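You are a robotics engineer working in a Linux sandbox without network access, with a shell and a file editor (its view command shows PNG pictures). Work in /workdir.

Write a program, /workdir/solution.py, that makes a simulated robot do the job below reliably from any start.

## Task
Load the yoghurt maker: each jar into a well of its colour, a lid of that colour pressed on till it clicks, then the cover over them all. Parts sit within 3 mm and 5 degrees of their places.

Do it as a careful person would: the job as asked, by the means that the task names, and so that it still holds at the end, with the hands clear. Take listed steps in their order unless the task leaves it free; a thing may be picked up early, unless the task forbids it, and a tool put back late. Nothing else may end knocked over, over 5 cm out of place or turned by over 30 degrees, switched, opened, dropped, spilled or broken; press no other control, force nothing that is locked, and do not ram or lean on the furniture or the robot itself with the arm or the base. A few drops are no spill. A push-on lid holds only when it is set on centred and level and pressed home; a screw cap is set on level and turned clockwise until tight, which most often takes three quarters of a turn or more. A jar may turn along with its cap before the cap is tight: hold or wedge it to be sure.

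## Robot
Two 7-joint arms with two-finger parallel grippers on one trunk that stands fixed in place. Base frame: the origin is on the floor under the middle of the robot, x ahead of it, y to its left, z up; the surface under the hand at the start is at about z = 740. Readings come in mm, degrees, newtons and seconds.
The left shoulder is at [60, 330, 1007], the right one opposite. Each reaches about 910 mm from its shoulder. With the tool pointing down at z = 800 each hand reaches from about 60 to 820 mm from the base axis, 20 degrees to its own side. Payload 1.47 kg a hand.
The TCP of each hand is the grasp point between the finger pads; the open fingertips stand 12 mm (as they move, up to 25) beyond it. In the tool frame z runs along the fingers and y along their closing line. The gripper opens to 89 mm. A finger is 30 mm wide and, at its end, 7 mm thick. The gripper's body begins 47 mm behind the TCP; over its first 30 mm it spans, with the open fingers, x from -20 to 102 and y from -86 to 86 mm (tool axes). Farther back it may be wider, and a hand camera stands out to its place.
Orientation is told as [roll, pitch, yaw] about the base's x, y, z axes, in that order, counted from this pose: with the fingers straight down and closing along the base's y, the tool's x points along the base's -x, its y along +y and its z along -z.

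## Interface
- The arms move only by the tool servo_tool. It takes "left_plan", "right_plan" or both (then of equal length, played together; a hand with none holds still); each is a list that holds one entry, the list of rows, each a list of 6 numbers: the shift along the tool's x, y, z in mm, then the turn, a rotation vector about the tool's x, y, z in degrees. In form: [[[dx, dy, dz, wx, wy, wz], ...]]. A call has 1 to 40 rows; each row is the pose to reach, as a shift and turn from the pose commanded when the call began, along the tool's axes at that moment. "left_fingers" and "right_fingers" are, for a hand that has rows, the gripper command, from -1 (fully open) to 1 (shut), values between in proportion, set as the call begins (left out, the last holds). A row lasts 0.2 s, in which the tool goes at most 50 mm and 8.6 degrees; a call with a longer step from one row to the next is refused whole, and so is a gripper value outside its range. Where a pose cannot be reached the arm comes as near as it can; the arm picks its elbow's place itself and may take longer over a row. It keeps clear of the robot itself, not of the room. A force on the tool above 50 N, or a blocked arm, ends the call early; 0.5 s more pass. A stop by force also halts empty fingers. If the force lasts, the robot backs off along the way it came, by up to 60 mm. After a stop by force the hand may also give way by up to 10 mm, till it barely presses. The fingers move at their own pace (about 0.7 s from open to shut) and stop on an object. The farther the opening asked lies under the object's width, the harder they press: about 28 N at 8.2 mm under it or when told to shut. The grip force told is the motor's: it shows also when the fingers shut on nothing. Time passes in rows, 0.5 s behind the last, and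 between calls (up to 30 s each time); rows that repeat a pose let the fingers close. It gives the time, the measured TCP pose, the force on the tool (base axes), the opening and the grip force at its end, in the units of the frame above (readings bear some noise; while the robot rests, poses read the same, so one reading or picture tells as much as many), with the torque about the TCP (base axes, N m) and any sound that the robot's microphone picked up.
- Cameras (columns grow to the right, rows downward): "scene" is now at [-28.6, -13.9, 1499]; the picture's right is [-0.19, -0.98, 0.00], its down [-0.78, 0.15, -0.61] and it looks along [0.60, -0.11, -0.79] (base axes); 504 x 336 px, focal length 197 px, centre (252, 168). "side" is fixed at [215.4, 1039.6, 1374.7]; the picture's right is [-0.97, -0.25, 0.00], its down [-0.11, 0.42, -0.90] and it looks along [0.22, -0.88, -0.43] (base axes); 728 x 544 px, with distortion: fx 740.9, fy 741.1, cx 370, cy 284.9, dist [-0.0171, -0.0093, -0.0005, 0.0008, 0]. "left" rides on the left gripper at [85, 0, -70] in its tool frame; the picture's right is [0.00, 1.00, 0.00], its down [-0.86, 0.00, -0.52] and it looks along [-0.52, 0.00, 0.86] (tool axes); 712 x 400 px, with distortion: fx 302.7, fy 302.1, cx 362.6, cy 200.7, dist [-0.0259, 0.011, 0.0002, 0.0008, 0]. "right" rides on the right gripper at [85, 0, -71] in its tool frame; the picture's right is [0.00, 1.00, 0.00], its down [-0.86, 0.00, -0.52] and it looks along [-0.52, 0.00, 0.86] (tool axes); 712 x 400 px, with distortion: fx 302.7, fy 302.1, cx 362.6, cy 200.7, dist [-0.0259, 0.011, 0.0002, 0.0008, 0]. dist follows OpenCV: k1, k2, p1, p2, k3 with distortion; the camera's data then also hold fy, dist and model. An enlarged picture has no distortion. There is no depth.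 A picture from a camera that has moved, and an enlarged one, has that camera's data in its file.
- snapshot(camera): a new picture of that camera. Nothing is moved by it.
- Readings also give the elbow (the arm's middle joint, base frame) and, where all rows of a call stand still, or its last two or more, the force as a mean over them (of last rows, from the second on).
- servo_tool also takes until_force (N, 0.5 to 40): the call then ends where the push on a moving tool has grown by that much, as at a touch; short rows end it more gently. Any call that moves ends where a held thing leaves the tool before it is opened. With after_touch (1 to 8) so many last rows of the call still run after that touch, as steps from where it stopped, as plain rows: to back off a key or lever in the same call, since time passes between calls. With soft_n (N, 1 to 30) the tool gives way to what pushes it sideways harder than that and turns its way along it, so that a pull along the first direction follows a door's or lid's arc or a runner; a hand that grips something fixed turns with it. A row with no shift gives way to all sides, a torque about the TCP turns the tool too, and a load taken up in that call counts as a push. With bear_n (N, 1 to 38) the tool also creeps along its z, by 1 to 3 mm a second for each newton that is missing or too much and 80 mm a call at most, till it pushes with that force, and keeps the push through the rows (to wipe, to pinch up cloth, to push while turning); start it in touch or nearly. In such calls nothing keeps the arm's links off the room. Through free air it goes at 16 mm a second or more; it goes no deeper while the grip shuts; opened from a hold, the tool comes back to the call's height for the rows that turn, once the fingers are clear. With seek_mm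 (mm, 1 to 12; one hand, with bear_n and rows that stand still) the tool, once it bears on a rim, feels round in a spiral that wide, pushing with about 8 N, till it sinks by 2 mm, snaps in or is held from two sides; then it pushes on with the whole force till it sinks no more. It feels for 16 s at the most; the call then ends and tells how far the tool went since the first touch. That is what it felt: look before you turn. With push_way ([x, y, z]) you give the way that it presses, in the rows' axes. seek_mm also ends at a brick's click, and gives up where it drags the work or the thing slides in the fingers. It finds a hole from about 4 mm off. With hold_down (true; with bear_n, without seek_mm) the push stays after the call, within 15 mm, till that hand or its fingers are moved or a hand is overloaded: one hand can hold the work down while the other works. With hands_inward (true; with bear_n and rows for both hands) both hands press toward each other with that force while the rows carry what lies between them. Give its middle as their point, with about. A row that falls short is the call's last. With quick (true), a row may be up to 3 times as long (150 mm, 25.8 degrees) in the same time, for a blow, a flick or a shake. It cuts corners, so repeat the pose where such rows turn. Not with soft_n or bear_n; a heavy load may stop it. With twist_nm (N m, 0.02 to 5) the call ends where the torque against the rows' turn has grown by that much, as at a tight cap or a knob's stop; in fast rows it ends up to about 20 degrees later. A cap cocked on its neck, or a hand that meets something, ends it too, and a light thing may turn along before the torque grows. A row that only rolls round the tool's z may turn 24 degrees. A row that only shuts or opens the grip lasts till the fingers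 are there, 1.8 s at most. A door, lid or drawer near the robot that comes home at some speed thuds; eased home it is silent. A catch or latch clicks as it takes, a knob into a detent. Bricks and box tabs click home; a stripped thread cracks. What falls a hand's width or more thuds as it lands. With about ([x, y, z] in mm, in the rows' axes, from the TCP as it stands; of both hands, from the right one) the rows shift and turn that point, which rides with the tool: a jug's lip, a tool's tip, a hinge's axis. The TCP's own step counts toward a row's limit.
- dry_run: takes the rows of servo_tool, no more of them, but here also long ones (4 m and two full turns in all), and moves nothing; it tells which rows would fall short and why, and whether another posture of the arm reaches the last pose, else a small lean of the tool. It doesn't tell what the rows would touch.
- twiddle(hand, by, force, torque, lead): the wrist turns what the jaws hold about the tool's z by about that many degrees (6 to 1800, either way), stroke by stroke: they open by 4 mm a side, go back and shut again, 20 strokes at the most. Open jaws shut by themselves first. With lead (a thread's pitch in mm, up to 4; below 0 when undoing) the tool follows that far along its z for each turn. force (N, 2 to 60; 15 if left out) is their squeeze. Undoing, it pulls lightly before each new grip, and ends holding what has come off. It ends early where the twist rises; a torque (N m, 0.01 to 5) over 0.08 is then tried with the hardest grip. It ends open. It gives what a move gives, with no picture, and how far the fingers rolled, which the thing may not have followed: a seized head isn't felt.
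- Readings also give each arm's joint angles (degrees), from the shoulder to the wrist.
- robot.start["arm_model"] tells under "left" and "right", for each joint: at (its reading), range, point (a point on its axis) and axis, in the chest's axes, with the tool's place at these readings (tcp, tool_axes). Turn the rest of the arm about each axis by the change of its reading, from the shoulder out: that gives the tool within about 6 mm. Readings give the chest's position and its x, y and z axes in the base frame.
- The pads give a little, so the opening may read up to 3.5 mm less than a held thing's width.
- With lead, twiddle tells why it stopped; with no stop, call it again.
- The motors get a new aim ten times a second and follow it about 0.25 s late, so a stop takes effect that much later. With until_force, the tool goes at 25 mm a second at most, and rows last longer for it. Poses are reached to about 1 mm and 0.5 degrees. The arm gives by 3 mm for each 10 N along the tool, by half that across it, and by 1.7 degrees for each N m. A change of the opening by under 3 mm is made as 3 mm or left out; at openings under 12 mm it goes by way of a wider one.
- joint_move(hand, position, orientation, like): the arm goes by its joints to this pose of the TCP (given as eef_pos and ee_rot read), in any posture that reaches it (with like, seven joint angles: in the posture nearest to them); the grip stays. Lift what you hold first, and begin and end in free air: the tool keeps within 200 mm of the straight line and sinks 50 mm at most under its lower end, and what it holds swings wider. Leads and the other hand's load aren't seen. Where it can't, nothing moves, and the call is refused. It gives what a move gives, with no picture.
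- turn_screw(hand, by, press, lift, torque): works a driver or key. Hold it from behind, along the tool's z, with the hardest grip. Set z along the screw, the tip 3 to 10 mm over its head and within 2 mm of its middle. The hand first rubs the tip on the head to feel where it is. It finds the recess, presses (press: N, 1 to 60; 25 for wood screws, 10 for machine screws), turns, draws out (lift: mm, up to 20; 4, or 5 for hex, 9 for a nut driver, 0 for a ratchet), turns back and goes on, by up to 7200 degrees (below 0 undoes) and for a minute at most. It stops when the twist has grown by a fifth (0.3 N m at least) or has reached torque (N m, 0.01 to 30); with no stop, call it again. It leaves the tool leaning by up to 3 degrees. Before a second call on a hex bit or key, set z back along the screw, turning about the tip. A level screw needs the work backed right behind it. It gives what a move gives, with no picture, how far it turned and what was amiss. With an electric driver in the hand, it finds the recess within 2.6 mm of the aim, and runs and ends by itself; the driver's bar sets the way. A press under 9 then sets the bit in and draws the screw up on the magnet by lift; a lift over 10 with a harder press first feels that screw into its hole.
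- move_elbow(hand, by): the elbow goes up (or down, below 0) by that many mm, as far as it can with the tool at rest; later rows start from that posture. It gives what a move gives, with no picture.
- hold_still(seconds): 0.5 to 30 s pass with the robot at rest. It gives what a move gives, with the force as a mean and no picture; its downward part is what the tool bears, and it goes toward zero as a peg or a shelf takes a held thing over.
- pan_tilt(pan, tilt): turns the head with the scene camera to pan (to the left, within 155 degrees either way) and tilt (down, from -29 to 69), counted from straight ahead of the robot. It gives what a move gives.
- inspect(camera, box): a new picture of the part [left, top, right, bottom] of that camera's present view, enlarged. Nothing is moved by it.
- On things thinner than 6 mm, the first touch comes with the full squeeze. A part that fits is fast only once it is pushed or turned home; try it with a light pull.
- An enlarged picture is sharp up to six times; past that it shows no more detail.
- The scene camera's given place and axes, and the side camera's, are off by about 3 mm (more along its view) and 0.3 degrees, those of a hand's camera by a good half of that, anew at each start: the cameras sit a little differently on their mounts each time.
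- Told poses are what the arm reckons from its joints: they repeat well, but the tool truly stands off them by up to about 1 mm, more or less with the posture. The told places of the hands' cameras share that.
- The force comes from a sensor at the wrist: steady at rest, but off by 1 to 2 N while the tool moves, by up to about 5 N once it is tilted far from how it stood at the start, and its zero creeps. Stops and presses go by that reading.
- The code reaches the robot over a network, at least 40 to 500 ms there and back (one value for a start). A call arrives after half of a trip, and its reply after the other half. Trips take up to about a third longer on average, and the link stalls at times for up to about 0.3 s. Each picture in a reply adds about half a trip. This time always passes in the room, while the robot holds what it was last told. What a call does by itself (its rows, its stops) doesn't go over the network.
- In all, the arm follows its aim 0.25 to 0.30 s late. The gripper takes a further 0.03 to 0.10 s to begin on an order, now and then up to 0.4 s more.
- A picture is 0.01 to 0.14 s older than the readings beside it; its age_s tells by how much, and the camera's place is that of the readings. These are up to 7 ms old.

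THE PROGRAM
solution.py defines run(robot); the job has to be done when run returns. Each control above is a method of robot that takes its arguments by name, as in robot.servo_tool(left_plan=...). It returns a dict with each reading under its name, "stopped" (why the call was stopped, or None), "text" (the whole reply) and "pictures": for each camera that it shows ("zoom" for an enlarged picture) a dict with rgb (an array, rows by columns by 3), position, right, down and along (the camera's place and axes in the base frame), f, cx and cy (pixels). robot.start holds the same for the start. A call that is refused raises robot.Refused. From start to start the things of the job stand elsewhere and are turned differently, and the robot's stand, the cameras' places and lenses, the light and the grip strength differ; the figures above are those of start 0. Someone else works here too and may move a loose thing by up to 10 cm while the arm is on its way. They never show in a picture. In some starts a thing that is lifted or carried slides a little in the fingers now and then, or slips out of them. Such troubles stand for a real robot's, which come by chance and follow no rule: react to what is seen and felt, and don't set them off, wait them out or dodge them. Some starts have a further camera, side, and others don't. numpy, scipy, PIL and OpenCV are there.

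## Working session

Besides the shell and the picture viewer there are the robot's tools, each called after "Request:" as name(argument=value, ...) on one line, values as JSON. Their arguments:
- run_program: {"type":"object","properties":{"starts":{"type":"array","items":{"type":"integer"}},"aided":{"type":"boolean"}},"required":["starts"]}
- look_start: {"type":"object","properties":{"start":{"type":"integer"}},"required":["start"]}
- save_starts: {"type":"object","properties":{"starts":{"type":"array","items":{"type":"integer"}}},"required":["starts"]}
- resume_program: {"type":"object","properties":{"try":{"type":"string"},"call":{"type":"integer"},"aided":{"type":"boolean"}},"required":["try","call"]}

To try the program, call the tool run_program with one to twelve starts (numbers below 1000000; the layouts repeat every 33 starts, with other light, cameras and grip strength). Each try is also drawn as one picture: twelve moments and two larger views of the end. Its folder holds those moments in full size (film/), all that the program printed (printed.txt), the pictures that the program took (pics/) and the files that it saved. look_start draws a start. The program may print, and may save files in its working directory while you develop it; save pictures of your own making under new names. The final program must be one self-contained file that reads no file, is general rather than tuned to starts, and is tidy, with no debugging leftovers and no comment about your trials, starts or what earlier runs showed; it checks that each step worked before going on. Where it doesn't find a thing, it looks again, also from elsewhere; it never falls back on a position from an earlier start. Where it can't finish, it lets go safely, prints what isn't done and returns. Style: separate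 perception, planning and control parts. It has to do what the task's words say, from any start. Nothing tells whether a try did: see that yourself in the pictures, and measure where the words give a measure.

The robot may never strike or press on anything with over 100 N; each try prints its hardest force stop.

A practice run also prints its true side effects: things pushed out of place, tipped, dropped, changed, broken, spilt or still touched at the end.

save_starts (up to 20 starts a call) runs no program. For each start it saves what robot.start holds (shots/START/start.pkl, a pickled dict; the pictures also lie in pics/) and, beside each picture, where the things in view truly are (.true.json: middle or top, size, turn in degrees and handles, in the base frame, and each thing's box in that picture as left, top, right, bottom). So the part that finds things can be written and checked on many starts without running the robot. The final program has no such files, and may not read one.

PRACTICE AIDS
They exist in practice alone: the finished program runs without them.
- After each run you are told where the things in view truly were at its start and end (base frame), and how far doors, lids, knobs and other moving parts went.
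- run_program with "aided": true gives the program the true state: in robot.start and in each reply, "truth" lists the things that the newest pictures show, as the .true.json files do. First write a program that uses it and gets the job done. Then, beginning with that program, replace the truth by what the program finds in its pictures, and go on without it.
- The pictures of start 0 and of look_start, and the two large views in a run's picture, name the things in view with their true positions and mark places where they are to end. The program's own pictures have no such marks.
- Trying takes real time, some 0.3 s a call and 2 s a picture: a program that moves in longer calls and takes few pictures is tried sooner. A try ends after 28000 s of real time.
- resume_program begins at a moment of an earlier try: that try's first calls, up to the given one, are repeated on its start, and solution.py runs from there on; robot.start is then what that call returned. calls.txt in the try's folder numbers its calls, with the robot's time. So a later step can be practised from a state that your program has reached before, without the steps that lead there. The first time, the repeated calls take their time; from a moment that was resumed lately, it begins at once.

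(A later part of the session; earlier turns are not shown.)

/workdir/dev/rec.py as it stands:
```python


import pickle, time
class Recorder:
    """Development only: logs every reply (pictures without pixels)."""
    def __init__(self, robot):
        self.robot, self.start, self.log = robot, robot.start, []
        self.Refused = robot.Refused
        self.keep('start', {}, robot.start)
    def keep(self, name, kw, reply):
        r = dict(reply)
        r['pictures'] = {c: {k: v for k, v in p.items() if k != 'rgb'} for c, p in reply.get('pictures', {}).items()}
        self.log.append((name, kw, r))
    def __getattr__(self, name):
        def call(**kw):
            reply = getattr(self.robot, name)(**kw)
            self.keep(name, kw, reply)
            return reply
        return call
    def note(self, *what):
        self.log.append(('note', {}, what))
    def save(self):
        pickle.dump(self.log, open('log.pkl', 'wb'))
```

Request:
run_program(starts=[4,40,53,54,51,45,63,50], aided=true)

```text
start 4: the program ran to its end; ended at 837 s after 443 calls; force stops 0; side effects: none; picture: runs/017_start4/film.png
truly, at the start (base frame, mm): yoghurt maker middle [580.0, -90.0, 765.0], turned -90.0 degrees; blueberry yoghurt jar middle [609.0, 83.0, 772.0], turned 29.0 degrees; maple yoghurt jar middle [573.0, 189.0, 772.0], turned 63.0 degrees; strawberry yoghurt jar middle [381.0, 170.0, 772.0], turned -47.0 degrees; maple yoghurt jar middle [509.0, 94.0, 772.0], turned 101.0 degrees; blueberry yoghurt jar middle [551.0, 269.0, 772.0], turned 90.0 degrees; strawberry yoghurt jar middle [667.0, 186.0, 772.0], turned -56.0 degrees; maple yoghurt jar middle [475.0, 205.0, 772.0], turned 84.0 degrees; yoghurt maker cover middle [676.0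, -407.0, 796.0], turned -75.0 degrees; blue jar lid middle [409.0, -13.0, 747.0], turned -3.0 degrees; yellow jar lid middle [433.0, -275.0, 747.0], turned 62.0 degrees; red jar lid middle [412.0, -90.0, 747.0], turned 0.0 degrees; yellow jar lid middle [410.0, 296.0, 747.0], turned 41.0 degrees; blue jar lid middle [432.0, -394.0, 747.0], turned -161.0 degrees; red jar lid middle [408.0, 79.0, 747.0], turned 32.0 degrees; yellow jar lid middle [402.0, -186.0, 747.0], turned -1.0 degrees
truly, at the end (base frame, mm): yoghurt maker middle [580.0, -90.0, 765.0], turned -90.0 degrees; blueberry yoghurt jar middle [649.0, -57.0, 810.0], turned 52.0 degrees; maple yoghurt jar middle [534.0, -149.0, 810.0], turned 33.0 degrees; strawberry yoghurt jar middle [598.0, -163.0, 810.0], turned -86.0 degrees; maple yoghurt jar middle [648.0, -122.0, 810.0], turned 76.0 degrees; blueberry yoghurt jar middle [506.0, -90.0, 810.0], turned 53.0 degrees; strawberry yoghurt jar middle [598.0, -18.0, 810.0], turned -76.0 degrees; maple yoghurt jar middle [535.0, -31.0, 810.0], turned 66.0 degrees; yoghurt maker cover middle [581.0, -90.0, 826.0], turned -43.0 degrees; blue jar lid middle [649.0, -57.0, 839.0], turned -11.0 degrees; yellow jar lid middle [535.0, -31.0, 839.0], turned 86.0 degrees; red jar lid middle [598.0, -163.0, 839.0], turned -27.0 degrees; yellow jar lid middle [534.0, -149.0, 839.0], turned 6.0 degrees; blue jar lid middle [506.0, -90.0, 839.0], turned -78.0 degrees; red jar lid middle [598.0, -18.0, 839.0], turned 41.0 degrees; yellow jar lid middle [648.0, -122.0, 839.0], turned 50.0 degrees
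Setback: the red jar slipped out of the fingers

start 40: the program ran to its end; ended at 968 s after 437 calls; force stops 0; side effects: none; picture: runs/017_start40/film.png
truly, at the start (base frame, mm): yoghurt maker middle [685.0, -208.0, 765.0], turned -89.0 degrees; blueberry yoghurt jar middle [682.0, 124.0, 772.0], turned -178.0 degrees; maple yoghurt jar middle [770.0, -10.0, 772.0], turned -90.0 degrees; strawberry yoghurt jar middle [500.0, 72.0, 772.0], turned 147.0 degrees; maple yoghurt jar middle [614.0, -37.0, 772.0], turned 100.0 degrees; blueberry yoghurt jar middle [769.0, 195.0, 772.0], turned -30.0 degrees; strawberry yoghurt jar middle [758.0, 96.0, 772.0], turned -85.0 degrees; maple yoghurt jar middle [543.0, 192.0, 772.0], turned 144.0 degrees; yoghurt maker cover middle [690.0, -466.0, 796.0], turned -90.0 degrees; blue jar lid middle [507.0, -131.0, 747.0], turned 53.0 degrees; yellow jar lid middle [523.0, -386.0, 747.0], turned -14.0 degrees; red jar lid middle [692.0, -23.0, 747.0], turned 170.0 degrees; yellow jar lid middle [591.0, 74.0, 747.0], turned -36.0 degrees; blue jar lid middle [516.0, -542.0, 747.0], turned 163.0 degrees; red jar lid middle [498.0, -34.0, 747.0], turned 2.0 degrees; yellow jar lid middle [515.0, -234.0, 747.0], turned 8.0 degrees
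truly, at the end (base frame, mm): yoghurt maker middle [686.0, -208.0, 765.0], turned -89.0 degrees; blueberry yoghurt jar middle [754.0, -174.0, 810.0], turned 159.0 degrees; maple yoghurt jar middle [641.0, -267.0, 810.0], turned -93.0 degrees; strawberry yoghurt jar middle [704.0, -280.0, 810.0], turned 106.0 degrees; maple yoghurt jar middle [639.0, -149.0, 810.0], turned 104.0 degrees; blueberry yoghurt jar middle [611.0, -209.0, 810.0], turned -115.0 degrees; strawberry yoghurt jar middle [701.0, -135.0, 810.0], turned -103.0 degrees; maple yoghurt jar middle [755.0, -239.0, 810.0], turned 154.0 degrees; yoghurt maker cover middle [687.0, -207.0, 826.0], turned -68.0 degrees; blue jar lid middle [754.0, -174.0, 839.0], turned -23.0 degrees; yellow jar lid middle [755.0, -239.0, 839.0], turned 46.0 degrees; red jar lid middle [704.0, -280.0, 839.0], turned 144.0 degrees; yellow jar lid middle [639.0, -149.0, 839.0], turned -46.0 degrees; blue jar lid middle [611.0, -209.0, 839.0], turned -94.0 degrees; red jar lid middle [701.0, -135.0, 839.0], turned -31.0 degrees; yellow jar lid middle [641.0, -267.0, 839.0], turned -63.0 degrees
Setback: the red jar is no longer where it was

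start 53: the program ran to its end; ended at 862 s after 469 calls; force stops 0; side effects: none; picture: runs/017_start53/film.png
truly, at the start (base frame, mm): yoghurt maker middle [737.0, -139.0, 765.0], turned -88.0 degrees; blueberry yoghurt jar middle [553.0, 205.0, 772.0], turned -101.0 degrees; maple yoghurt jar middle [751.0, 217.0, 772.0], turned 179.0 degrees; strawberry yoghurt jar middle [677.0, 217.0, 772.0], turned 175.0 degrees; maple yoghurt jar middle [843.0, 39.0, 772.0], turned 85.0 degrees; blueberry yoghurt jar middle [830.0, 234.0, 772.0], turned -66.0 degrees; strawberry yoghurt jar middle [734.0, 122.0, 772.0], turned 105.0 degrees; maple yoghurt jar middle [653.0, 109.0, 772.0], turned -87.0 degrees; yoghurt maker cover middle [803.0, -420.0, 796.0], turned -11.0 degrees; blue jar lid middle [558.0, -17.0, 747.0], turned -9.0 degrees; yellow jar lid middle [607.0, -360.0, 747.0], turned 26.0 degrees; red jar lid middle [556.0, -131.0, 747.0], turned -9.0 degrees; yellow jar lid middle [580.0, 109.0, 747.0], turned 88.0 degrees; blue jar lid middle [556.0, -503.0, 747.0], turned -86.0 degrees; red jar lid middle [707.0, 32.0, 747.0], turned 97.0 degrees; yellow jar lid middle [554.0, -245.0, 747.0], turned 9.0 degrees
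truly, at the end (base frame, mm): yoghurt maker middle [737.0, -139.0, 765.0], turned -88.0 degrees; blueberry yoghurt jar middle [803.0, -104.0, 810.0], turned -131.0 degrees; maple yoghurt jar middle [692.0, -199.0, 810.0], turned 145.0 degrees; strawberry yoghurt jar middle [751.0, -66.0, 810.0], turned 155.0 degrees; maple yoghurt jar middle [805.0, -170.0, 810.0], turned 103.0 degrees; blueberry yoghurt jar middle [661.0, -142.0, 810.0], turned -147.0 degrees; strawberry yoghurt jar middle [755.0, -211.0, 810.0], turned 81.0 degrees; maple yoghurt jar middle [689.0, -82.0, 810.0], turned -77.0 degrees; yoghurt maker cover middle [737.0, -139.0, 826.0], turned 12.0 degrees; blue jar lid middle [803.0, -104.0, 839.0], turned -74.0 degrees; yellow jar lid middle [805.0, -170.0, 839.0], turned 86.0 degrees; red jar lid middle [755.0, -211.0, 839.0], turned -21.0 degrees; yellow jar lid middle [692.0, -199.0, 839.0], turned 24.0 degrees; blue jar lid middle [661.0, -142.0, 839.0], turned 10.0 degrees; red jar lid middle [751.0, -66.0, 839.0], turned 110.0 degrees; yellow jar lid middle [689.0, -82.0, 839.0], turned 26.0 degrees
transfer left yellow jar [842.6  38.9 740.3] 40.0 -20.4 0.0 None -13.2 0.0
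Setback: the yellow jar is no longer where it was

start 54: the program ran to its end; ended at 778 s after 442 calls; force stops 0; side effects: none; picture: runs/017_start54/film.png
truly, at the start (base frame, mm): yoghurt maker middle [730.0, -140.0, 765.0], turned -90.0 degrees; blueberry yoghurt jar middle [743.0, 118.0, 772.0], turned -104.0 degrees; maple yoghurt jar middle [829.0, 42.0, 772.0], turned -94.0 degrees; strawberry yoghurt jar middle [698.0, 256.0, 772.0], turned 62.0 degrees; maple yoghurt jar middle [706.0, 31.0, 772.0], turned -69.0 degrees; blueberry yoghurt jar middle [568.0, 106.0, 772.0], turned 153.0 degrees; strawberry yoghurt jar middle [795.0, 232.0, 772.0], turned 95.0 degrees; maple yoghurt jar middle [650.0, 176.0, 772.0], turned -165.0 degrees; yoghurt maker cover middle [790.0, -412.0, 796.0], turned -81.0 degrees; blue jar lid middle [563.0, -61.0, 747.0], turned -5.0 degrees; yellow jar lid middle [565.0, -324.0, 747.0], turned -37.0 degrees; red jar lid middle [559.0, -137.0, 747.0], turned -6.0 degrees; yellow jar lid middle [554.0, 206.0, 747.0], turned 127.0 degrees; blue jar lid middle [592.0, -419.0, 747.0], turned -149.0 degrees; red jar lid middle [552.0, 28.0, 747.0], turned -5.0 degrees; yellow jar lid middle [538.0, -228.0, 747.0], turned -132.0 degrees
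truly, at the end (base frame, mm): yoghurt maker middle [730.0, -140.0, 765.0], turned -90.0 degrees; blueberry yoghurt jar middle [655.0, -140.0, 810.0], turned -124.0 degrees; maple yoghurt jar middle [684.0, -198.0, 810.0], turned -113.0 degrees; strawberry yoghurt jar middle [748.0, -213.0, 810.0], turned 6.0 degrees; maple yoghurt jar middle [684.0, -81.0, 810.0], turned -36.0 degrees; blueberry yoghurt jar middle [798.0, -107.0, 810.0], turned 130.0 degrees; strawberry yoghurt jar middle [748.0, -67.0, 810.0], turned 22.0 degrees; maple yoghurt jar middle [798.0, -173.0, 810.0], turned -149.0 degrees; yoghurt maker cover middle [731.0, -140.0, 826.0], turned -59.0 degrees; blue jar lid middle [655.0, -140.0, 839.0], turned 44.0 degrees; yellow jar lid middle [684.0, -198.0, 839.0], turned -61.0 degrees; red jar lid middle [748.0, -213.0, 839.0], turned -32.0 degrees; yellow jar lid middle [798.0, -173.0, 839.0], turned 136.0 degrees; blue jar lid middle [798.0, -107.0, 839.0], turned -172.0 degrees; red jar lid middle [748.0, -67.0, 839.0], turned -40.0 degrees; yellow jar lid middle [684.0, -81.0, 839.0], turned -123.0 degrees
transfer left red jar [696.9 254.9 740.1] 5.0 3.3 0.0 None -22.2 0.0
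seat yellow lid of well 6 True 7.8 3.1 [-0.4  0.9 -0.5]

start 51: the program ran to its end; ended at 751 s after 443 calls; force stops 0; side effects: none; picture: runs/017_start51/film.png
truly, at the start (base frame, mm): yoghurt maker middle [630.0, -90.0, 765.0], turned -90.0 degrees; blueberry yoghurt jar middle [441.0, 259.0, 772.0], turned 58.0 degrees; maple yoghurt jar middle [647.0, 303.0, 772.0], turned -80.0 degrees; strawberry yoghurt jar middle [713.0, 87.0, 772.0], turned 18.0 degrees; maple yoghurt jar middle [630.0, 176.0, 772.0], turned -93.0 degrees; blueberry yoghurt jar middle [717.0, 199.0, 772.0], turned -106.0 degrees; strawberry yoghurt jar middle [555.0, 78.0, 772.0], turned -9.0 degrees; maple yoghurt jar middle [526.0, 278.0, 772.0], turned 167.0 degrees; yoghurt maker cover middle [683.0, -381.0, 796.0], turned -60.0 degrees; blue jar lid middle [464.0, -4.0, 747.0], turned 2.0 degrees; yellow jar lid middle [465.0, -468.0, 747.0], turned 85.0 degrees; red jar lid middle [439.0, -90.0, 747.0], turned 0.0 degrees; yellow jar lid middle [529.0, 168.0, 747.0], turned 164.0 degrees; blue jar lid middle [465.0, -337.0, 747.0], turned -2.0 degrees; red jar lid middle [442.0, 128.0, 747.0], turned 4.0 degrees; yellow jar lid middle [435.0, -217.0, 747.0], turned -63.0 degrees
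truly, at the end (base frame, mm): yoghurt maker middle [630.0, -90.0, 765.0], turned -90.0 degrees; blueberry yoghurt jar middle [699.0, -57.0, 810.0], turned 24.0 degrees; maple yoghurt jar middle [584.0, -32.0, 810.0], turned -61.0 degrees; strawberry yoghurt jar middle [648.0, -17.0, 810.0], turned 17.0 degrees; maple yoghurt jar middle [699.0, -123.0, 810.0], turned -77.0 degrees; blueberry yoghurt jar middle [556.0, -91.0, 810.0], turned -141.0 degrees; strawberry yoghurt jar middle [647.0, -163.0, 810.0], turned -32.0 degrees; maple yoghurt jar middle [584.0, -149.0, 810.0], turned 127.0 degrees; yoghurt maker cover middle [631.0, -90.0, 826.0], turned -34.0 degrees; blue jar lid middle [699.0, -57.0, 839.0], turned -9.0 degrees; yellow jar lid middle [584.0, -149.0, 839.0], turned 75.0 degrees; red jar lid middle [648.0, -17.0, 839.0], turned -30.0 degrees; yellow jar lid middle [584.0, -32.0, 839.0], turned 148.0 degrees; blue jar lid middle [556.0, -91.0, 839.0], turned 70.0 degrees; red jar lid middle [647.0, -163.0, 839.0], turned -30.0 degrees; yellow jar lid middle [699.0, -123.0, 839.0], turned -26.0 degrees
seat yellow lid of well 4 True 1.7 5.8 [-0.6 -0.6  1.6]
seat yellow lid of well 2 True 1.3 4.3 [-1.  -0.8  3. ]
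seat red lid of well 1 True 8.2 -0.0 [-0.3 -0.6 -0.1]

start 45: the program ran to its end; ended at 731 s after 421 calls; force stops 0; side effects: none; picture: runs/017_start45/film.png
truly, at the start (base frame, mm): yoghurt maker middle [680.0, -140.0, 765.0], turned -90.0 degrees; blueberry yoghurt jar middle [696.0, 254.0, 772.0], turned -95.0 degrees; maple yoghurt jar middle [687.0, 145.0, 772.0], turned 1.0 degrees; strawberry yoghurt jar middle [616.0, 231.0, 772.0], turned -30.0 degrees; maple yoghurt jar middle [614.0, 29.0, 772.0], turned 160.0 degrees; blueberry yoghurt jar middle [773.0, 182.0, 772.0], turned -92.0 degrees; strawberry yoghurt jar middle [806.0, 21.0, 772.0], turned -178.0 degrees; maple yoghurt jar middle [601.0, 120.0, 772.0], turned -110.0 degrees; yoghurt maker cover middle [736.0, -428.0, 796.0], turned 164.0 degrees; blue jar lid middle [499.0, -42.0, 747.0], turned 23.0 degrees; yellow jar lid middle [505.0, -326.0, 747.0], turned -21.0 degrees; red jar lid middle [513.0, -140.0, 747.0], turned 9.0 degrees; yellow jar lid middle [504.0, 170.0, 747.0], turned -137.0 degrees; blue jar lid middle [508.0, -436.0, 747.0], turned 66.0 degrees; red jar lid middle [504.0, 68.0, 747.0], turned -47.0 degrees; yellow jar lid middle [495.0, -241.0, 747.0], turned -11.0 degrees
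truly, at the end (base frame, mm): yoghurt maker middle [680.0, -140.0, 765.0], turned -90.0 degrees; blueberry yoghurt jar middle [749.0, -108.0, 810.0], turned -157.0 degrees; maple yoghurt jar middle [634.0, -81.0, 810.0], turned -64.0 degrees; strawberry yoghurt jar middle [698.0, -213.0, 810.0], turned -65.0 degrees; maple yoghurt jar middle [634.0, -198.0, 810.0], turned 139.0 degrees; blueberry yoghurt jar middle [606.0, -140.0, 810.0], turned -121.0 degrees; strawberry yoghurt jar middle [698.0, -67.0, 810.0], turned -147.0 degrees; maple yoghurt jar middle [748.0, -172.0, 810.0], turned -92.0 degrees; yoghurt maker cover middle [681.0, -139.0, 826.0], turned -171.0 degrees; blue jar lid middle [749.0, -108.0, 839.0], turned -57.0 degrees; yellow jar lid middle [634.0, -198.0, 839.0], turned -48.0 degrees; red jar lid middle [698.0, -67.0, 839.0], turned -26.0 degrees; yellow jar lid middle [748.0, -172.0, 839.0], turned -133.0 degrees; blue jar lid middle [606.0, -140.0, 839.0], turned 154.0 degrees; red jar lid middle [698.0, -213.0, 839.0], turned -79.0 degrees; yellow jar lid middle [634.0, -81.0, 839.0], turned 1.0 degrees
seat blue lid of well 0 True 5.6 -0.0 [-0.7  0.6 -0.3]

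start 63: the program ran to its end; ended at 805 s after 472 calls; force stops 0; side effects: none; picture: runs/017_start63/film.png
truly, at the start (base frame, mm): yoghurt maker middle [730.0, -90.0, 765.0], turned -90.0 degrees; blueberry yoghurt jar middle [708.0, 267.0, 772.0], turned -93.0 degrees; maple yoghurt jar middle [819.0, 258.0, 772.0], turned -71.0 degrees; strawberry yoghurt jar middle [623.0, 262.0, 772.0], turned 65.0 degrees; maple yoghurt jar middle [653.0, 89.0, 772.0], turned -109.0 degrees; blueberry yoghurt jar middle [717.0, 178.0, 772.0], turned 153.0 degrees; strawberry yoghurt jar middle [814.0, 142.0, 772.0], turned 16.0 degrees; maple yoghurt jar middle [541.0, 228.0, 772.0], turned 87.0 degrees; yoghurt maker cover middle [881.0, -384.0, 796.0], turned 2.0 degrees; blue jar lid middle [545.0, -2.0, 747.0], turned -98.0 degrees; yellow jar lid middle [692.0, -453.0, 747.0], turned -132.0 degrees; red jar lid middle [557.0, -128.0, 747.0], turned 11.0 degrees; yellow jar lid middle [632.0, 174.0, 747.0], turned -88.0 degrees; blue jar lid middle [532.0, -312.0, 747.0], turned -58.0 degrees; red jar lid middle [560.0, 85.0, 747.0], turned 24.0 degrees; yellow jar lid middle [706.0, -292.0, 747.0], turned 174.0 degrees
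truly, at the end (base frame, mm): yoghurt maker middle [730.0, -90.0, 765.0], turned -90.0 degrees; blueberry yoghurt jar middle [656.0, -90.0, 810.0], turned -122.0 degrees; maple yoghurt jar middle [683.0, -149.0, 810.0], turned -134.0 degrees; strawberry yoghurt jar middle [747.0, -163.0, 810.0], turned 33.0 degrees; maple yoghurt jar middle [684.0, -31.0, 810.0], turned -104.0 degrees; blueberry yoghurt jar middle [797.0, -57.0, 810.0], turned 135.0 degrees; strawberry yoghurt jar middle [747.0, -18.0, 810.0], turned 3.0 degrees; maple yoghurt jar middle [798.0, -122.0, 810.0], turned 92.0 degrees; yoghurt maker cover middle [730.0, -89.0, 826.0], turned 26.0 degrees; blue jar lid middle [797.0, -57.0, 839.0], turned -111.0 degrees; yellow jar lid middle [684.0, -31.0, 839.0], turned -96.0 degrees; red jar lid middle [747.0, -18.0, 839.0], turned -11.0 degrees; yellow jar lid middle [798.0, -122.0, 839.0], turned -84.0 degrees; blue jar lid middle [656.0, -90.0, 839.0], turned 17.0 degrees; red jar lid middle [747.0, -163.0, 839.0], turned -1.0 degrees; yellow jar lid middle [683.0, -149.0, 839.0], turned 137.0 degrees
Setback: the yoghurt maker is no longer where it was

start 50: the program ran to its end; ended at 1188 s after 638 calls; force stops 0; side effects: none; picture: runs/017_start50/film.png
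truly, at the start (base frame, mm): yoghurt maker middle [647.0, -256.0, 765.0], turned -89.0 degrees; blueberry yoghurt jar middle [642.0, 125.0, 772.0], turned -50.0 degrees; maple yoghurt jar middle [706.0, -49.0, 772.0], turned -74.0 degrees; strawberry yoghurt jar middle [560.0, 116.0, 772.0], turned -91.0 degrees; maple yoghurt jar middle [464.0, -64.0, 772.0], turned -129.0 degrees; blueberry yoghurt jar middle [730.0, 123.0, 772.0], turned -95.0 degrees; strawberry yoghurt jar middle [702.0, 37.0, 772.0], turned -16.0 degrees; maple yoghurt jar middle [616.0, 24.0, 772.0], turned -112.0 degrees; yoghurt maker cover middle [708.0, -525.0, 796.0], turned -86.0 degrees; blue jar lid middle [449.0, -170.0, 747.0], turned -3.0 degrees; yellow jar lid middle [482.0, -478.0, 747.0], turned 24.0 degrees; red jar lid middle [430.0, -244.0, 747.0], turned -4.0 degrees; yellow jar lid middle [435.0, 48.0, 747.0], turned -14.0 degrees; blue jar lid middle [463.0, -597.0, 747.0], turned 150.0 degrees; red jar lid middle [590.0, -61.0, 747.0], turned -1.0 degrees; yellow jar lid middle [458.0, -359.0, 747.0], turned 178.0 degrees
truly, at the end (base frame, mm): yoghurt maker middle [647.0, -256.0, 765.0], turned -89.0 degrees; blueberry yoghurt jar middle [715.0, -223.0, 810.0], turned -48.0 degrees; maple yoghurt jar middle [602.0, -315.0, 810.0], turned -96.0 degrees; strawberry yoghurt jar middle [663.0, -182.0, 810.0], turned -34.0 degrees; maple yoghurt jar middle [716.0, -287.0, 810.0], turned -158.0 degrees; blueberry yoghurt jar middle [573.0, -257.0, 810.0], turned -26.0 degrees; strawberry yoghurt jar middle [666.0, -328.0, 810.0], turned -46.0 degrees; maple yoghurt jar middle [601.0, -197.0, 810.0], turned -132.0 degrees; yoghurt maker cover middle [648.0, -256.0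, 826.0], turned -62.0 degrees; blue jar lid middle [573.0, -257.0, 839.0], turned 47.0 degrees; yellow jar lid middle [601.0, -197.0, 839.0], turned 67.0 degrees; red jar lid middle [663.0, -182.0, 839.0], turned -9.0 degrees; yellow jar lid middle [716.0, -287.0, 839.0], turned 8.0 degrees; blue jar lid middle [715.0, -223.0, 839.0], turned 136.0 degrees; red jar lid middle [666.0, -328.0, 839.0], turned -28.0 degrees; yellow jar lid middle [602.0, -315.0, 839.0], turned 159.0 degrees
Setback: the blue jar is no longer where it was
Setback: the red jar slipped out of the fingers
transfer left red jar [416.2 149.5 740.9] -25.0 2.1 -90 None -30.0 0
Setback: the left hand has no free way
seat red jar of well 1 True 7.4 0.0 [ 0.   0.1 -1.2]
Setback: the left hand has no free way
Setback: the left hand has no free way
```

```bash
cd /workdir; for r in 4 40 53 54 51 45 63 50; do python3 dev/lg.py runs/017_start$r > dev/l$r.txt; done; python3 dev/moves.py runs/017_start*; python3 dev/slip.py runs/017_start{4,50} | cut -c1-150 | grep -v "^   None" ; n=$(grep -n "transfer left red jar.*-90" dev/l50.txt | head -1 | cut -d: -f1); sed -n "$n,+42p" dev/l50.txt | cut -c1-220; grep -B5 "no free way" dev/l50.txt | tail -14 | cut -c1-220;  grep -B12 "maker is no longer" dev/l63.txt | cut -c1-170
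```

```text
runs/017_start40 30 strawberry yoghurt jar [500.  72. 772.] -> [521. 128. 772.] tilt 0 hand 93
runs/017_start50 74 blueberry yoghurt jar [642. 125. 772.] -> [617.  92. 772.] tilt 0 hand 77
runs/017_start50 109 strawberry yoghurt jar [560. 116. 772.] -> [423.  88. 769.] tilt 93 hand 142
runs/017_start50 109 yellow jar lid [435.  48. 747.] -> [424.   9. 747.] tilt 0 hand 179
runs/017_start50 110 strawberry yoghurt jar [423.  88. 769.] -> [416. 149. 766.] tilt 90 hand 187
runs/017_start53 139 maple yoghurt jar [751. 217. 772.] -> [668. 222. 772.] tilt 0 hand 104
runs/017_start4 Setback: the red jar slipped out of the fingers
   110.6 [380.7, 169.1, 791.7] 51.7 27.9 [([381.0, 170.0, 772.0], 0, -47.0)] []
   113.0 [380.8, 168.6, 872.3] 0.0 17.0 [([378.0, 176.0, 772.0], 0, -45.0)] ['stopped in row 5 (right hand): the held thing left the tool; the command
   118.0 [359.8, -420.4, 1076.8] 0.0 18.2 [([378.0, 176.0, 772.0], 0, -45.0)] []
   120.8 [359.8, -420.1, 1076.7] 0.0 18.1 [([378.0, 176.0, 772.0], 0, -45.0)] []
   122.9 [359.9, -419.9, 1076.7] 0.0 17.9 [([378.0, 176.0, 772.0], 0, -45.0)] []
runs/017_start50 Setback: the red jar slipped out of the fingers
   210.8 [560.5, 115.8, 792.8] 51.1 27.9 [([560.0, 116.0, 772.0], 0, -91.0)] []
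   213.6 [560.5, 116.6, 880.7] 18.4 2.9 [([423.0, 88.0, 769.0], 93, -87.0)] ['stopped in row 6 (right hand): the held thing left the tool; the command
   218.7 [359.8, -420.1, 1076.6] 0.0 18.6 [([416.0, 149.0, 766.0], 90, 93.0)] []
   221.5 [360.0, -419.9, 1076.6] 0.0 18.2 [([416.0, 149.0, 766.0], 90, 93.0)] []
   223.7 [360.0, -419.9, 1076.6] 0.0 18.5 [([416.0, 149.0, 766.0], 90, 93.0)] []
   note transfer left red jar [416.2 149.5 740.9] -25.0 2.07 -90 None -30.0 0
135 dry every row is in reach
136 servo l 15 {'left_fingers': -0.46} t 269.9 [403.9 149.5 822.1] [  -0.4   65.2 -178.4] F [-0.2  0.3  0.7] o 64.8 g 0.0 
137 snapshot left 166_left.png
   note part red jar 0.81 81 [-0.2  0.2 -1. ]
138 servo l 4 {} t 271.9 [404.4 149.  817.5] [  -0.3   65.2 -177.9] F [-0.1  0.4  0.8] o 64.8 g 0.2 
139 servo l 14 {'until_force': 6.0} t 275.4 [404.3 148.7 770.4] [  -0.3   65.2 -177.9] F [-0.3  0.6  0.5] o 64.8 g 0.1 
140 servo l 4 {'left_fingers': 1.0} t 277.4 [404.3 148.7 770.5] [  -0.3   65.2 -177.9] F [-0.5  0.2  0.5] o 52.1 g 27.6 
141 snapshot left 170_left.png
   note gripfit 0.79 65
   note grip True [13.8  0.1 41.7] -25.0
142 dry every row is in reach
143 servo l 5 {} t 280.1 [404.3 149.5 818.7] [   0.8   65.  -176.9] F [-0.1  0.4 -1. ] o 52.1 g 27.2 
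144 servo l 20 {} t 285.0 [429.8 112.9 835. ] [  0.  -24.6 149.9] F [ 0.5 -0.3 -1.3] o 52.1 g 26.8 
145 snapshot left 175_left.png
   note gripfit 0.77 63
   note grip True [13.3  0.  42.5] -25.0
146 servo l 14 {'until_force': 6.0} t 289.1 [430.1 112.5 790. ] [  0.2 -25.  149.8] F [ 0.4  0.  -1.4] o 52.1 g 27.9 
147 servo l 15 {'until_force': 6.0} t 291.7 [429.9 112.4 784. ] [  0.2 -24.9 149.8] F [ 0.5 -0.1  0.5] o 52.1 g 27.7 stopped in row 9 (left hand): the force on the tool changed by as much
148 servo l 4 {'left_fingers': -0.35} t 293.3 [429.9 112.4 784. ] [  0.2 -24.9 150.3] F [0.4 0.1 0.3] o 60.0 g 0.1 
149 servo l 6 {} t 295.4 [430.2 113.1 795.9] [  0.2 -24.9 150.3] F [ 0.3 -0.3  0.1] o 60.0 g 0.0 
150 servo l 4 {} t 297.0 [429.9 112.8 834.2] [  0.2 -24.9 150.3] F [ 0.4 -0.3  0. ] o 60.0 g 0.0 
   note transfer right yellow jar [464.4 -63.1 741. ] 0.0 33.43 0.0 yellow jar of well 6 3.93 0.0
151 servo l 15 {} t 302.9 [ 358.7  420.5 1077.1] [   0.     0.  -179.6] F [0.  0.2 0. ] o 60.0 g 0.1 
152 dry every row is in reach
153 servo r 13 {'right_fingers': -0.46} t 306.6 [463.3 -63.6 840.7] [   0.    -0.2 -146.5] F [-0.3  0.   0.4] o 64.8 g 0.0 
154 snapshot right 185_right.png
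   note part red lid 0.73 8 [ 1. -2. -0.]
   note part yellow lid 0.99 71 [-1.1  0.2  0.4]
   note part blue lid 1.0 36 [-1.3 -1.6 -1.7]
   note part yellow jar 0.9 81 [-1.4 -0.  -0.1]
155 servo r 3 {} t 308.4 [464.3 -63.8 837.9] [   0.4    0.2 -146.5] F [-0.4  0.1  0. ] o 64.8 g 0.1 
156 servo r 14 {'until_force': 6.0} t 312.0 [464.8 -63.9 792.3] [   0.4    0.2 -146.6] F [-0.2  0.1  0.1] o 64.8 g 0.0 
157 servo r 4 {'right_fingers': 1.0} t 313.8 [464.9 -63.9 792.5] [   0.3    0.2 -146.6] F [ 0.1 -0.1  0.1] o 51.7 g 27.3 
158 snapshot right 190_right.png
   note gripfit 0.89 86
   note grip True [-1.1  0.  52.8] 0.0
159 dry every row is in reach
160 servo r 8 {} t 317.1 [463.9 -63.4 912. ] [   0.3    0.2 -146.5] F [-0.1 -0.1 -1.5] o 51.7 g 27.6 
161 servo r 16 {} t 321.1 [ 716.7 -285.3  914.7] [   0.3    0.3 -176. ] F [-0.2  0.1 -1.7] o 51.7 g 28.2 
162 snapshot right 194_right.png
   note gripfit 0.89 86
   note grip True [-1.  -0.  52.6] 0.0
--
   note gripfit 0.74 64
   note grip True [-19.8   0.   51.7] 25.0
276 dry left hand would fall short: row 7, 8, 9, 10, 11, 12 (row 7: joint 1 at its end (1 is at the shoulder); short by 24.0 mm and 6.0 degrees; another posture of the 
277 dry left hand would fall short: row 7, 8, 9, 10, 11, 12 (row 7: joint 1 at its end (1 is at the shoulder); short by 24.0 mm and 6.0 degrees; another posture of the 
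278 dry left hand would fall short: row 11, 12, 13, 14, 15, 16 (row 11: joint 1 at its end (1 is at the shoulder); short by 30.0 mm and 7.0 degrees; another posture of 
   note Setback: the left hand has no free way
--
   note gripfit 0.79 68
   note grip True [-19.6   0.1  51.5] 25.0
320 dry left hand would fall short: row 7, 8, 9, 10, 11, 12 (row 7: joint 1 at its end (1 is at the shoulder); short by 87.0 mm and 15.0 degrees; another posture of the
321 dry left hand would fall short: row 7, 8, 9, 10, 11, 12 (row 7: joint 1 at its end (1 is at the shoulder); short by 85.0 mm and 15.0 degrees; another posture of the
322 dry left hand would fall short: row 10, 11, 12, 13, 14, 15, 16 (row 10: joint 1 at its end (1 is at the shoulder); short by 4.0 mm and 1.0 degrees; another posture 
   note Setback: the left hand has no free way
344 servo l 12 {'until_force': 6.0} t 585.5 [539.1   1.4 767.5] [ -0.1  34.7 145.7] F [0.3 0.2 0.2] o 69.2 g 0.1 
345 servo l 4 {'left_fingers': 1.0} t 587.1 [539.2   1.4 767.7] [ -0.1  34.7 145.7] F [0.4 0.  0.1] o 55.6 g 27.5 
346 snapshot left 388_left.png
   note gripfit 1.0 50
   note grip True [-11.4   0.   26.6] 35.0
347 dry every row is in reach
348 servo l 8 {} t 589.7 [538.4   2.  895.3] [ -0.1  34.7 145.7] F [-0.1  0.2 -0.2] o 55.6 g 27.5 
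349 servo l 16 {} t 593.5 [794.3 -51.5 893.7] [  0.   34.9 142.5] F [-0.1  0.4  0.1] o 55.6 g 27.2 
350 snapshot left 393_left.png
   note gripfit 0.98 49
   note grip True [-11.5   0.1  26.5] 35.0
   note maker 0.95 19 [-2.4 -3.5 -0.7]
   note Setback: the yoghurt maker is no longer where it was
```

```bash
cd /workdir && ls && wc -l src/*.py dev/rec.py && cat dev/build.sh && cat src/0_model.py
```

```text
__pycache__
dev
pics
runs
shots
solution.py
src
start0
  294 src/0_model.py
  341 src/1a_view.py
  201 src/1b_find.py
   52 src/1c_room.py
  346 src/2_planning.py
  148 src/3a_arm.py
  313 src/3b_job.py
   23 dev/rec.py
 1718 total
cd /workdir; cat src/0*.py src/1*.py src/2*.py src/3*.py > solution.py; [ "$1" = final ] || cat dev/rec.py >> solution.py; python3 -m py_compile solution.py && wc -l solution.py
"""Load the yoghurt maker: jars into the wells of their colour, lids on, cover over all.

The file has four parts: the model of the parts and the hand, perception (pictures to
positions), planning (positions to grasps and routes) and control (moves and their checks).
Lengths are in mm, angles in degrees, forces in N, all in the robot's base frame.
"""
import copy
import functools
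import itertools
import re
from collections import Counter
from dataclasses import dataclass, field

import cv2
import numpy as np
from scipy import ndimage
from scipy.spatial import ConvexHull
from scipy.spatial.transform import Rotation

# ======================================================================================
# Model: the parts, the hand and what is known of the table
# ======================================================================================

UP = np.array([0.0, 0.0, 1.0])
SIDES = ("left", "right")
COLOURS = ("red", "yellow", "blue")
NOMINAL_TABLE_Z = 740.0

# Heights count from a part's own underside.
JAR_R, JAR_H = 26.0, 64.0
MOUTH_R = 21.4
LABEL_R, LABEL_LOW, LABEL_HIGH = 26.05, 18.05, 41.95
YOGHURT_R, YOGHURT_LOW, YOGHURT_H = 23.3, 3.0, 49.85
LID_R, LID_H = 27.8, 14.7
LID_SEAT = 53.3                      # a closed lid's underside over its jar's underside
COVER_R, COVER_H = 115.0, 87.0
KNOB_R, KNOB_H, KNOB_BEVEL = 16.0, 112.0, 3.0
MAKER_R, LEDGE_H = 118.0, 30.0       # the cover stands on the ledge
DECK_R, DECK_H = 110.0, 38.0         # the jars stand on the deck
WELLS, WELL_CIRCLE_R = 7, 75.0
RIM_INNER_R, RIM_OUTER_R, RIM_H, RIM_BEVEL = 26.9, 30.8, 50.2, 2.1

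RADIUS = {"jar": JAR_R, "lid": LID_R, "cover": COVER_R}
HEIGHT = {"jar": JAR_H, "lid": LID_H, "cover": KNOB_H}
GRIP_WIDTH = {"jar": 2 * JAR_R, "lid": 2 * LID_R, "cover": 2 * KNOB_R}
APPROACH_GAP = {"jar": 13.0, "lid": 13.0, "cover": 20.0}   # opening beyond the grip width
RELEASE_GAP = 8.0

FULL_OPENING = 88.8
FINGER_HALF_WIDTH, FINGER_CORNER_R = 16.3, 4.0


def level(angle):
    """Horizontal unit vector(s) at that angle from the x axis."""
    a = np.radians(angle)
    return np.stack([np.cos(a), np.sin(a), np.zeros_like(a)], axis=-1)


def unit(v):
    return v / (np.linalg.norm(v, axis=-1, keepdims=True) + 1e-12)


def flat_distance(a, b):
    return np.linalg.norm(np.asarray(a)[..., :2] - np.asarray(b)[..., :2], axis=-1)


def wrapped(angle):
    return (angle + 180) % 360 - 180


def bearing(vector):
    return np.degrees(np.arctan2(vector[1], vector[0]))


def leaning(heading, lean):
    """The unit vector that leans from the vertical toward that heading."""
    return np.sin(np.radians(lean)) * level(heading) + np.cos(np.radians(lean)) * UP


def attitude(heading, tilt):
    """Tool axes (as columns) with a level closing line.

    The camera's side of the hand faces `heading`; the fingers lean that way by `tilt`.
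    """
    heading, tilt = np.broadcast_arrays(np.asarray(heading, float), np.radians(tilt))
    ahead, cos, sin = level(heading), np.cos(tilt)[..., None], np.sin(tilt)[..., None]
    x, z = cos * ahead + sin * UP, sin * ahead - cos * UP
    return np.stack([x, np.cross(z, x), z], axis=-1)


def fingertip(opening):
    """How far the fingertips stand beyond the TCP: the linkage extends them as they shut."""
    across = 35.47 - (FULL_OPENING - opening) / 2
    return np.sqrt(55.0 ** 2 - across ** 2) - 29.95


def finger_boxes(opening):
    """The fingers and their linkage as boxes (low corner, high corner) in the tool frame."""
    pad, tip = opening / 2, fingertip(opening)
    parts = [(FINGER_HALF_WIDTH, pad, pad + 7, tip - 42, tip),
             (8.5, pad + 7, pad + 13, tip - 42, tip - 10),
             (18.0, pad - 3, pad + 21, tip - 56, tip - 42),
             (15.0, pad + 21, pad + 32, tip - 70, tip - 49),
             (15.0, pad + 32, pad + 42, tip - 78, tip - 59)]
    boxes = []
    for half, inner, outer, back, front in parts:
        boxes.append(((-half, inner, back), (half, outer, front)))
        boxes.append(((-half, -outer, back), (half, -inner, front)))
    return np.array(boxes)


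@dataclass(eq=False)
class Part:
    """A jar, a lid or the cover. `base` is the middle of its underside, `up` leads to its top."""
    kind: str
    colour: str
    base: np.ndarray
    up: np.ndarray = field(default_factory=UP.copy)
    times_staged: int = 0
    setbacks: int = 0

    def __str__(self):
        return f"{self.colour} {self.kind}".strip()

    @staticmethod
    def resting(kind, colour, spot, up):
        """The part as it rests over that spot of the table: upright, lying or upside down."""
        centre = spot + (RADIUS[kind] if abs(up[2]) < 0.5 else HEIGHT[kind] / 2) * UP
        return Part(kind, colour, centre - HEIGHT[kind] / 2 * up, up)

    @property
    def upright(self):
        return self.up[2] > 0.5

    @property
    def lying(self):
        return abs(self.up[2]) < 0.5

    @property
    def centre(self):
        return self.base + HEIGHT[self.kind] / 2 * self.up

    @property
    def spot(self):
        """The middle of its footprint."""
        return self.centre - (RADIUS[self.kind] if self.lying else HEIGHT[self.kind] / 2) * UP

    @property
    def axes(self):
        return Rotation.align_vectors(self.up, UP)[0].as_matrix()

    def columns(self):
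        """Upright cylinders (x, y, radius, bottom, top) that enclose it."""
        (x, y, z), radius, height = self.spot, RADIUS[self.kind], HEIGHT[self.kind]
        if self.kind == "cover":
            return [(x, y, COVER_R, z, z + COVER_H), (x, y, KNOB_R, z, z + KNOB_H)]
        if self.lying:
            return [(x, y, np.hypot(radius, height / 2), z, z + 2 * radius)]
        return [(x, y, radius, z, z + height)]


@dataclass(eq=False)
class Seat:
    """A place in the maker for one part; `well` is None for the cover's."""
    kind: str
    colour: str
    well: int
    filled: bool = False
    offset: np.ndarray = field(default_factory=lambda: np.zeros(3))   # play in the well

    def __str__(self):
        return self.kind if self.well is None else f"{self.colour} {self.kind} of well {self.well}"


@dataclass
class Grip:
    """A part in the fingers: its base is at `offset` in the tool frame, and it stands upright
    when the hand has that `tilt`."""
    part: Part
    offset: np.ndarray
    tilt: float

    @property
    def axes(self):
        """The part's axes in the tool frame."""
        return attitude(0, self.tilt).T

    def pose(self, spot, heading, lean=0.0):
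        """The hand's pose(s) [x, y, z, heading, tilt] with the part resting on that spot:
        upright, or lying with its top toward the heading (lean 90) or away from it (-90)."""
        kind, (heading, tilt) = self.part.kind, np.broadcast_arrays(heading, self.tilt - lean)
        centre = spot + (RADIUS[kind] if lean else HEIGHT[kind] / 2) * UP
        position = centre - attitude(heading, tilt) @ (self.offset + HEIGHT[kind] / 2 * self.axes[:, 2])
        return np.concatenate([position, heading[..., None], tilt[..., None]], axis=-1)


class Maker:
    def __init__(self, base, yaw, colours):
        self.base, self.yaw, self.colours = np.array(base, float), yaw, list(colours)
        self.seats = {kind: [Seat(kind, c, i) for i, c in enumerate(colours)]
                      for kind in ("jar", "lid")}
        self.seats["cover"] = [Seat("cover", "", None)]

    @property
    def axes(self):
        return Rotation.from_euler("z", self.yaw, degrees=True).as_matrix()

    def well(self, index):
        """The middle of a well's floor."""
        return self.base + WELL_CIRCLE_R * level(self.yaw + index * 360 / WELLS) + DECK_H * UP

    def place(self, seat):
        """Where the underside of the part in that seat belongs."""
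        if seat.kind == "cover":
            return self.base + LEDGE_H * UP
        jar = self.well(seat.well) + self.seats["jar"][seat.well].offset
        return jar if seat.kind == "jar" else jar + LID_SEAT * UP

    def part_in(self, seat):
        return Part(seat.kind, seat.colour, self.place(seat))

    def vacant(self, kind):
        """Seats of that kind that can take a part now."""
        return [s for s in self.seats[kind] if not s.filled
                and (kind != "lid" or self.seats["jar"][s.well].filled)]

    def wanted(self):
        """How many parts of each (kind, colour) it has yet to get."""
        return Counter((s.kind, s.colour) for seats in self.seats.values() for s in seats if not s.filled)

    def contents(self):
        return [self.part_in(s) for seats in self.seats.values() for s in seats if s.filled]

    def columns(self):
        x, y, z = self.base
        return [(x, y, MAKER_R, z, z + LEDGE_H), (x, y, DECK_R, z, z + RIM_H)]


@dataclass
class World:
    maker: Maker
    loose: list                      # parts that still lie about
    room: object = None              # the obstacles that aren't part of the job
    known_table: list = field(default_factory=list)   # spots where parts were seen standing

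    @property
    def table_z(self):
        return self.maker.base[2]

    def columns(self, without=()):
        parts = [p for p in self.loose if p not in without] + self.maker.contents()
        return np.array(self.maker.columns() + [c for p in parts for c in p.columns()])

    def missing(self):
        """(kind, colour) of the parts that are neither in the maker nor known to lie about."""
        return list((self.maker.wanted() - Counter((p.kind, p.colour) for p in self.loose)).elements())

    def count_in(self, part, seat):
        self.loose.remove(part)
        seat.filled = True

    def count_seated(self):
        """Count in the jars and the cover that sit in a seat of theirs; a lid has yet to click."""
        for seat in self.maker.vacant("jar") + self.maker.vacant("cover"):
            for part in self.loose:
                if str(part) == str(self.maker.part_in(seat)) and np.linalg.norm(part.base - self.maker.place(seat)) < 3:
                    self.count_in(part, seat)
                    break

    def take_over(self, earlier):
        """Keep what an earlier look at the table has taught."""
        self.known_table = [self.maker.base] + [part.spot for part in self.loose]
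        if earlier:
            self.room = earlier.room
            self.known_table += earlier.known_table
            for part, old in itertools.product(self.loose, earlier.loose):
                if part.kind == old.kind and flat_distance(part.spot, old.spot) < 20:
                    part.times_staged, part.setbacks = old.times_staged, old.setbacks


class Room:
    """Heights of the furniture and other things round the job, and distances from them."""

    def __init__(self, corner, cell, heights, table_z):
        self.cell = cell
        self.origin = np.array([*corner, table_z])
        levels = table_z + cell * np.arange(int(450 / cell))
        free = levels > heights[..., None]
        self.distance = (ndimage.distance_transform_edt(free).astype(np.float32) * cell
                         if not free.all() else np.full(free.shape, 1e3, np.float32))

    def clearance(self, points):
        index = np.moveaxis((points - self.origin) / self.cell, -1, 0)
        return ndimage.map_coordinates(self.distance, index, order=1, mode="nearest")
```

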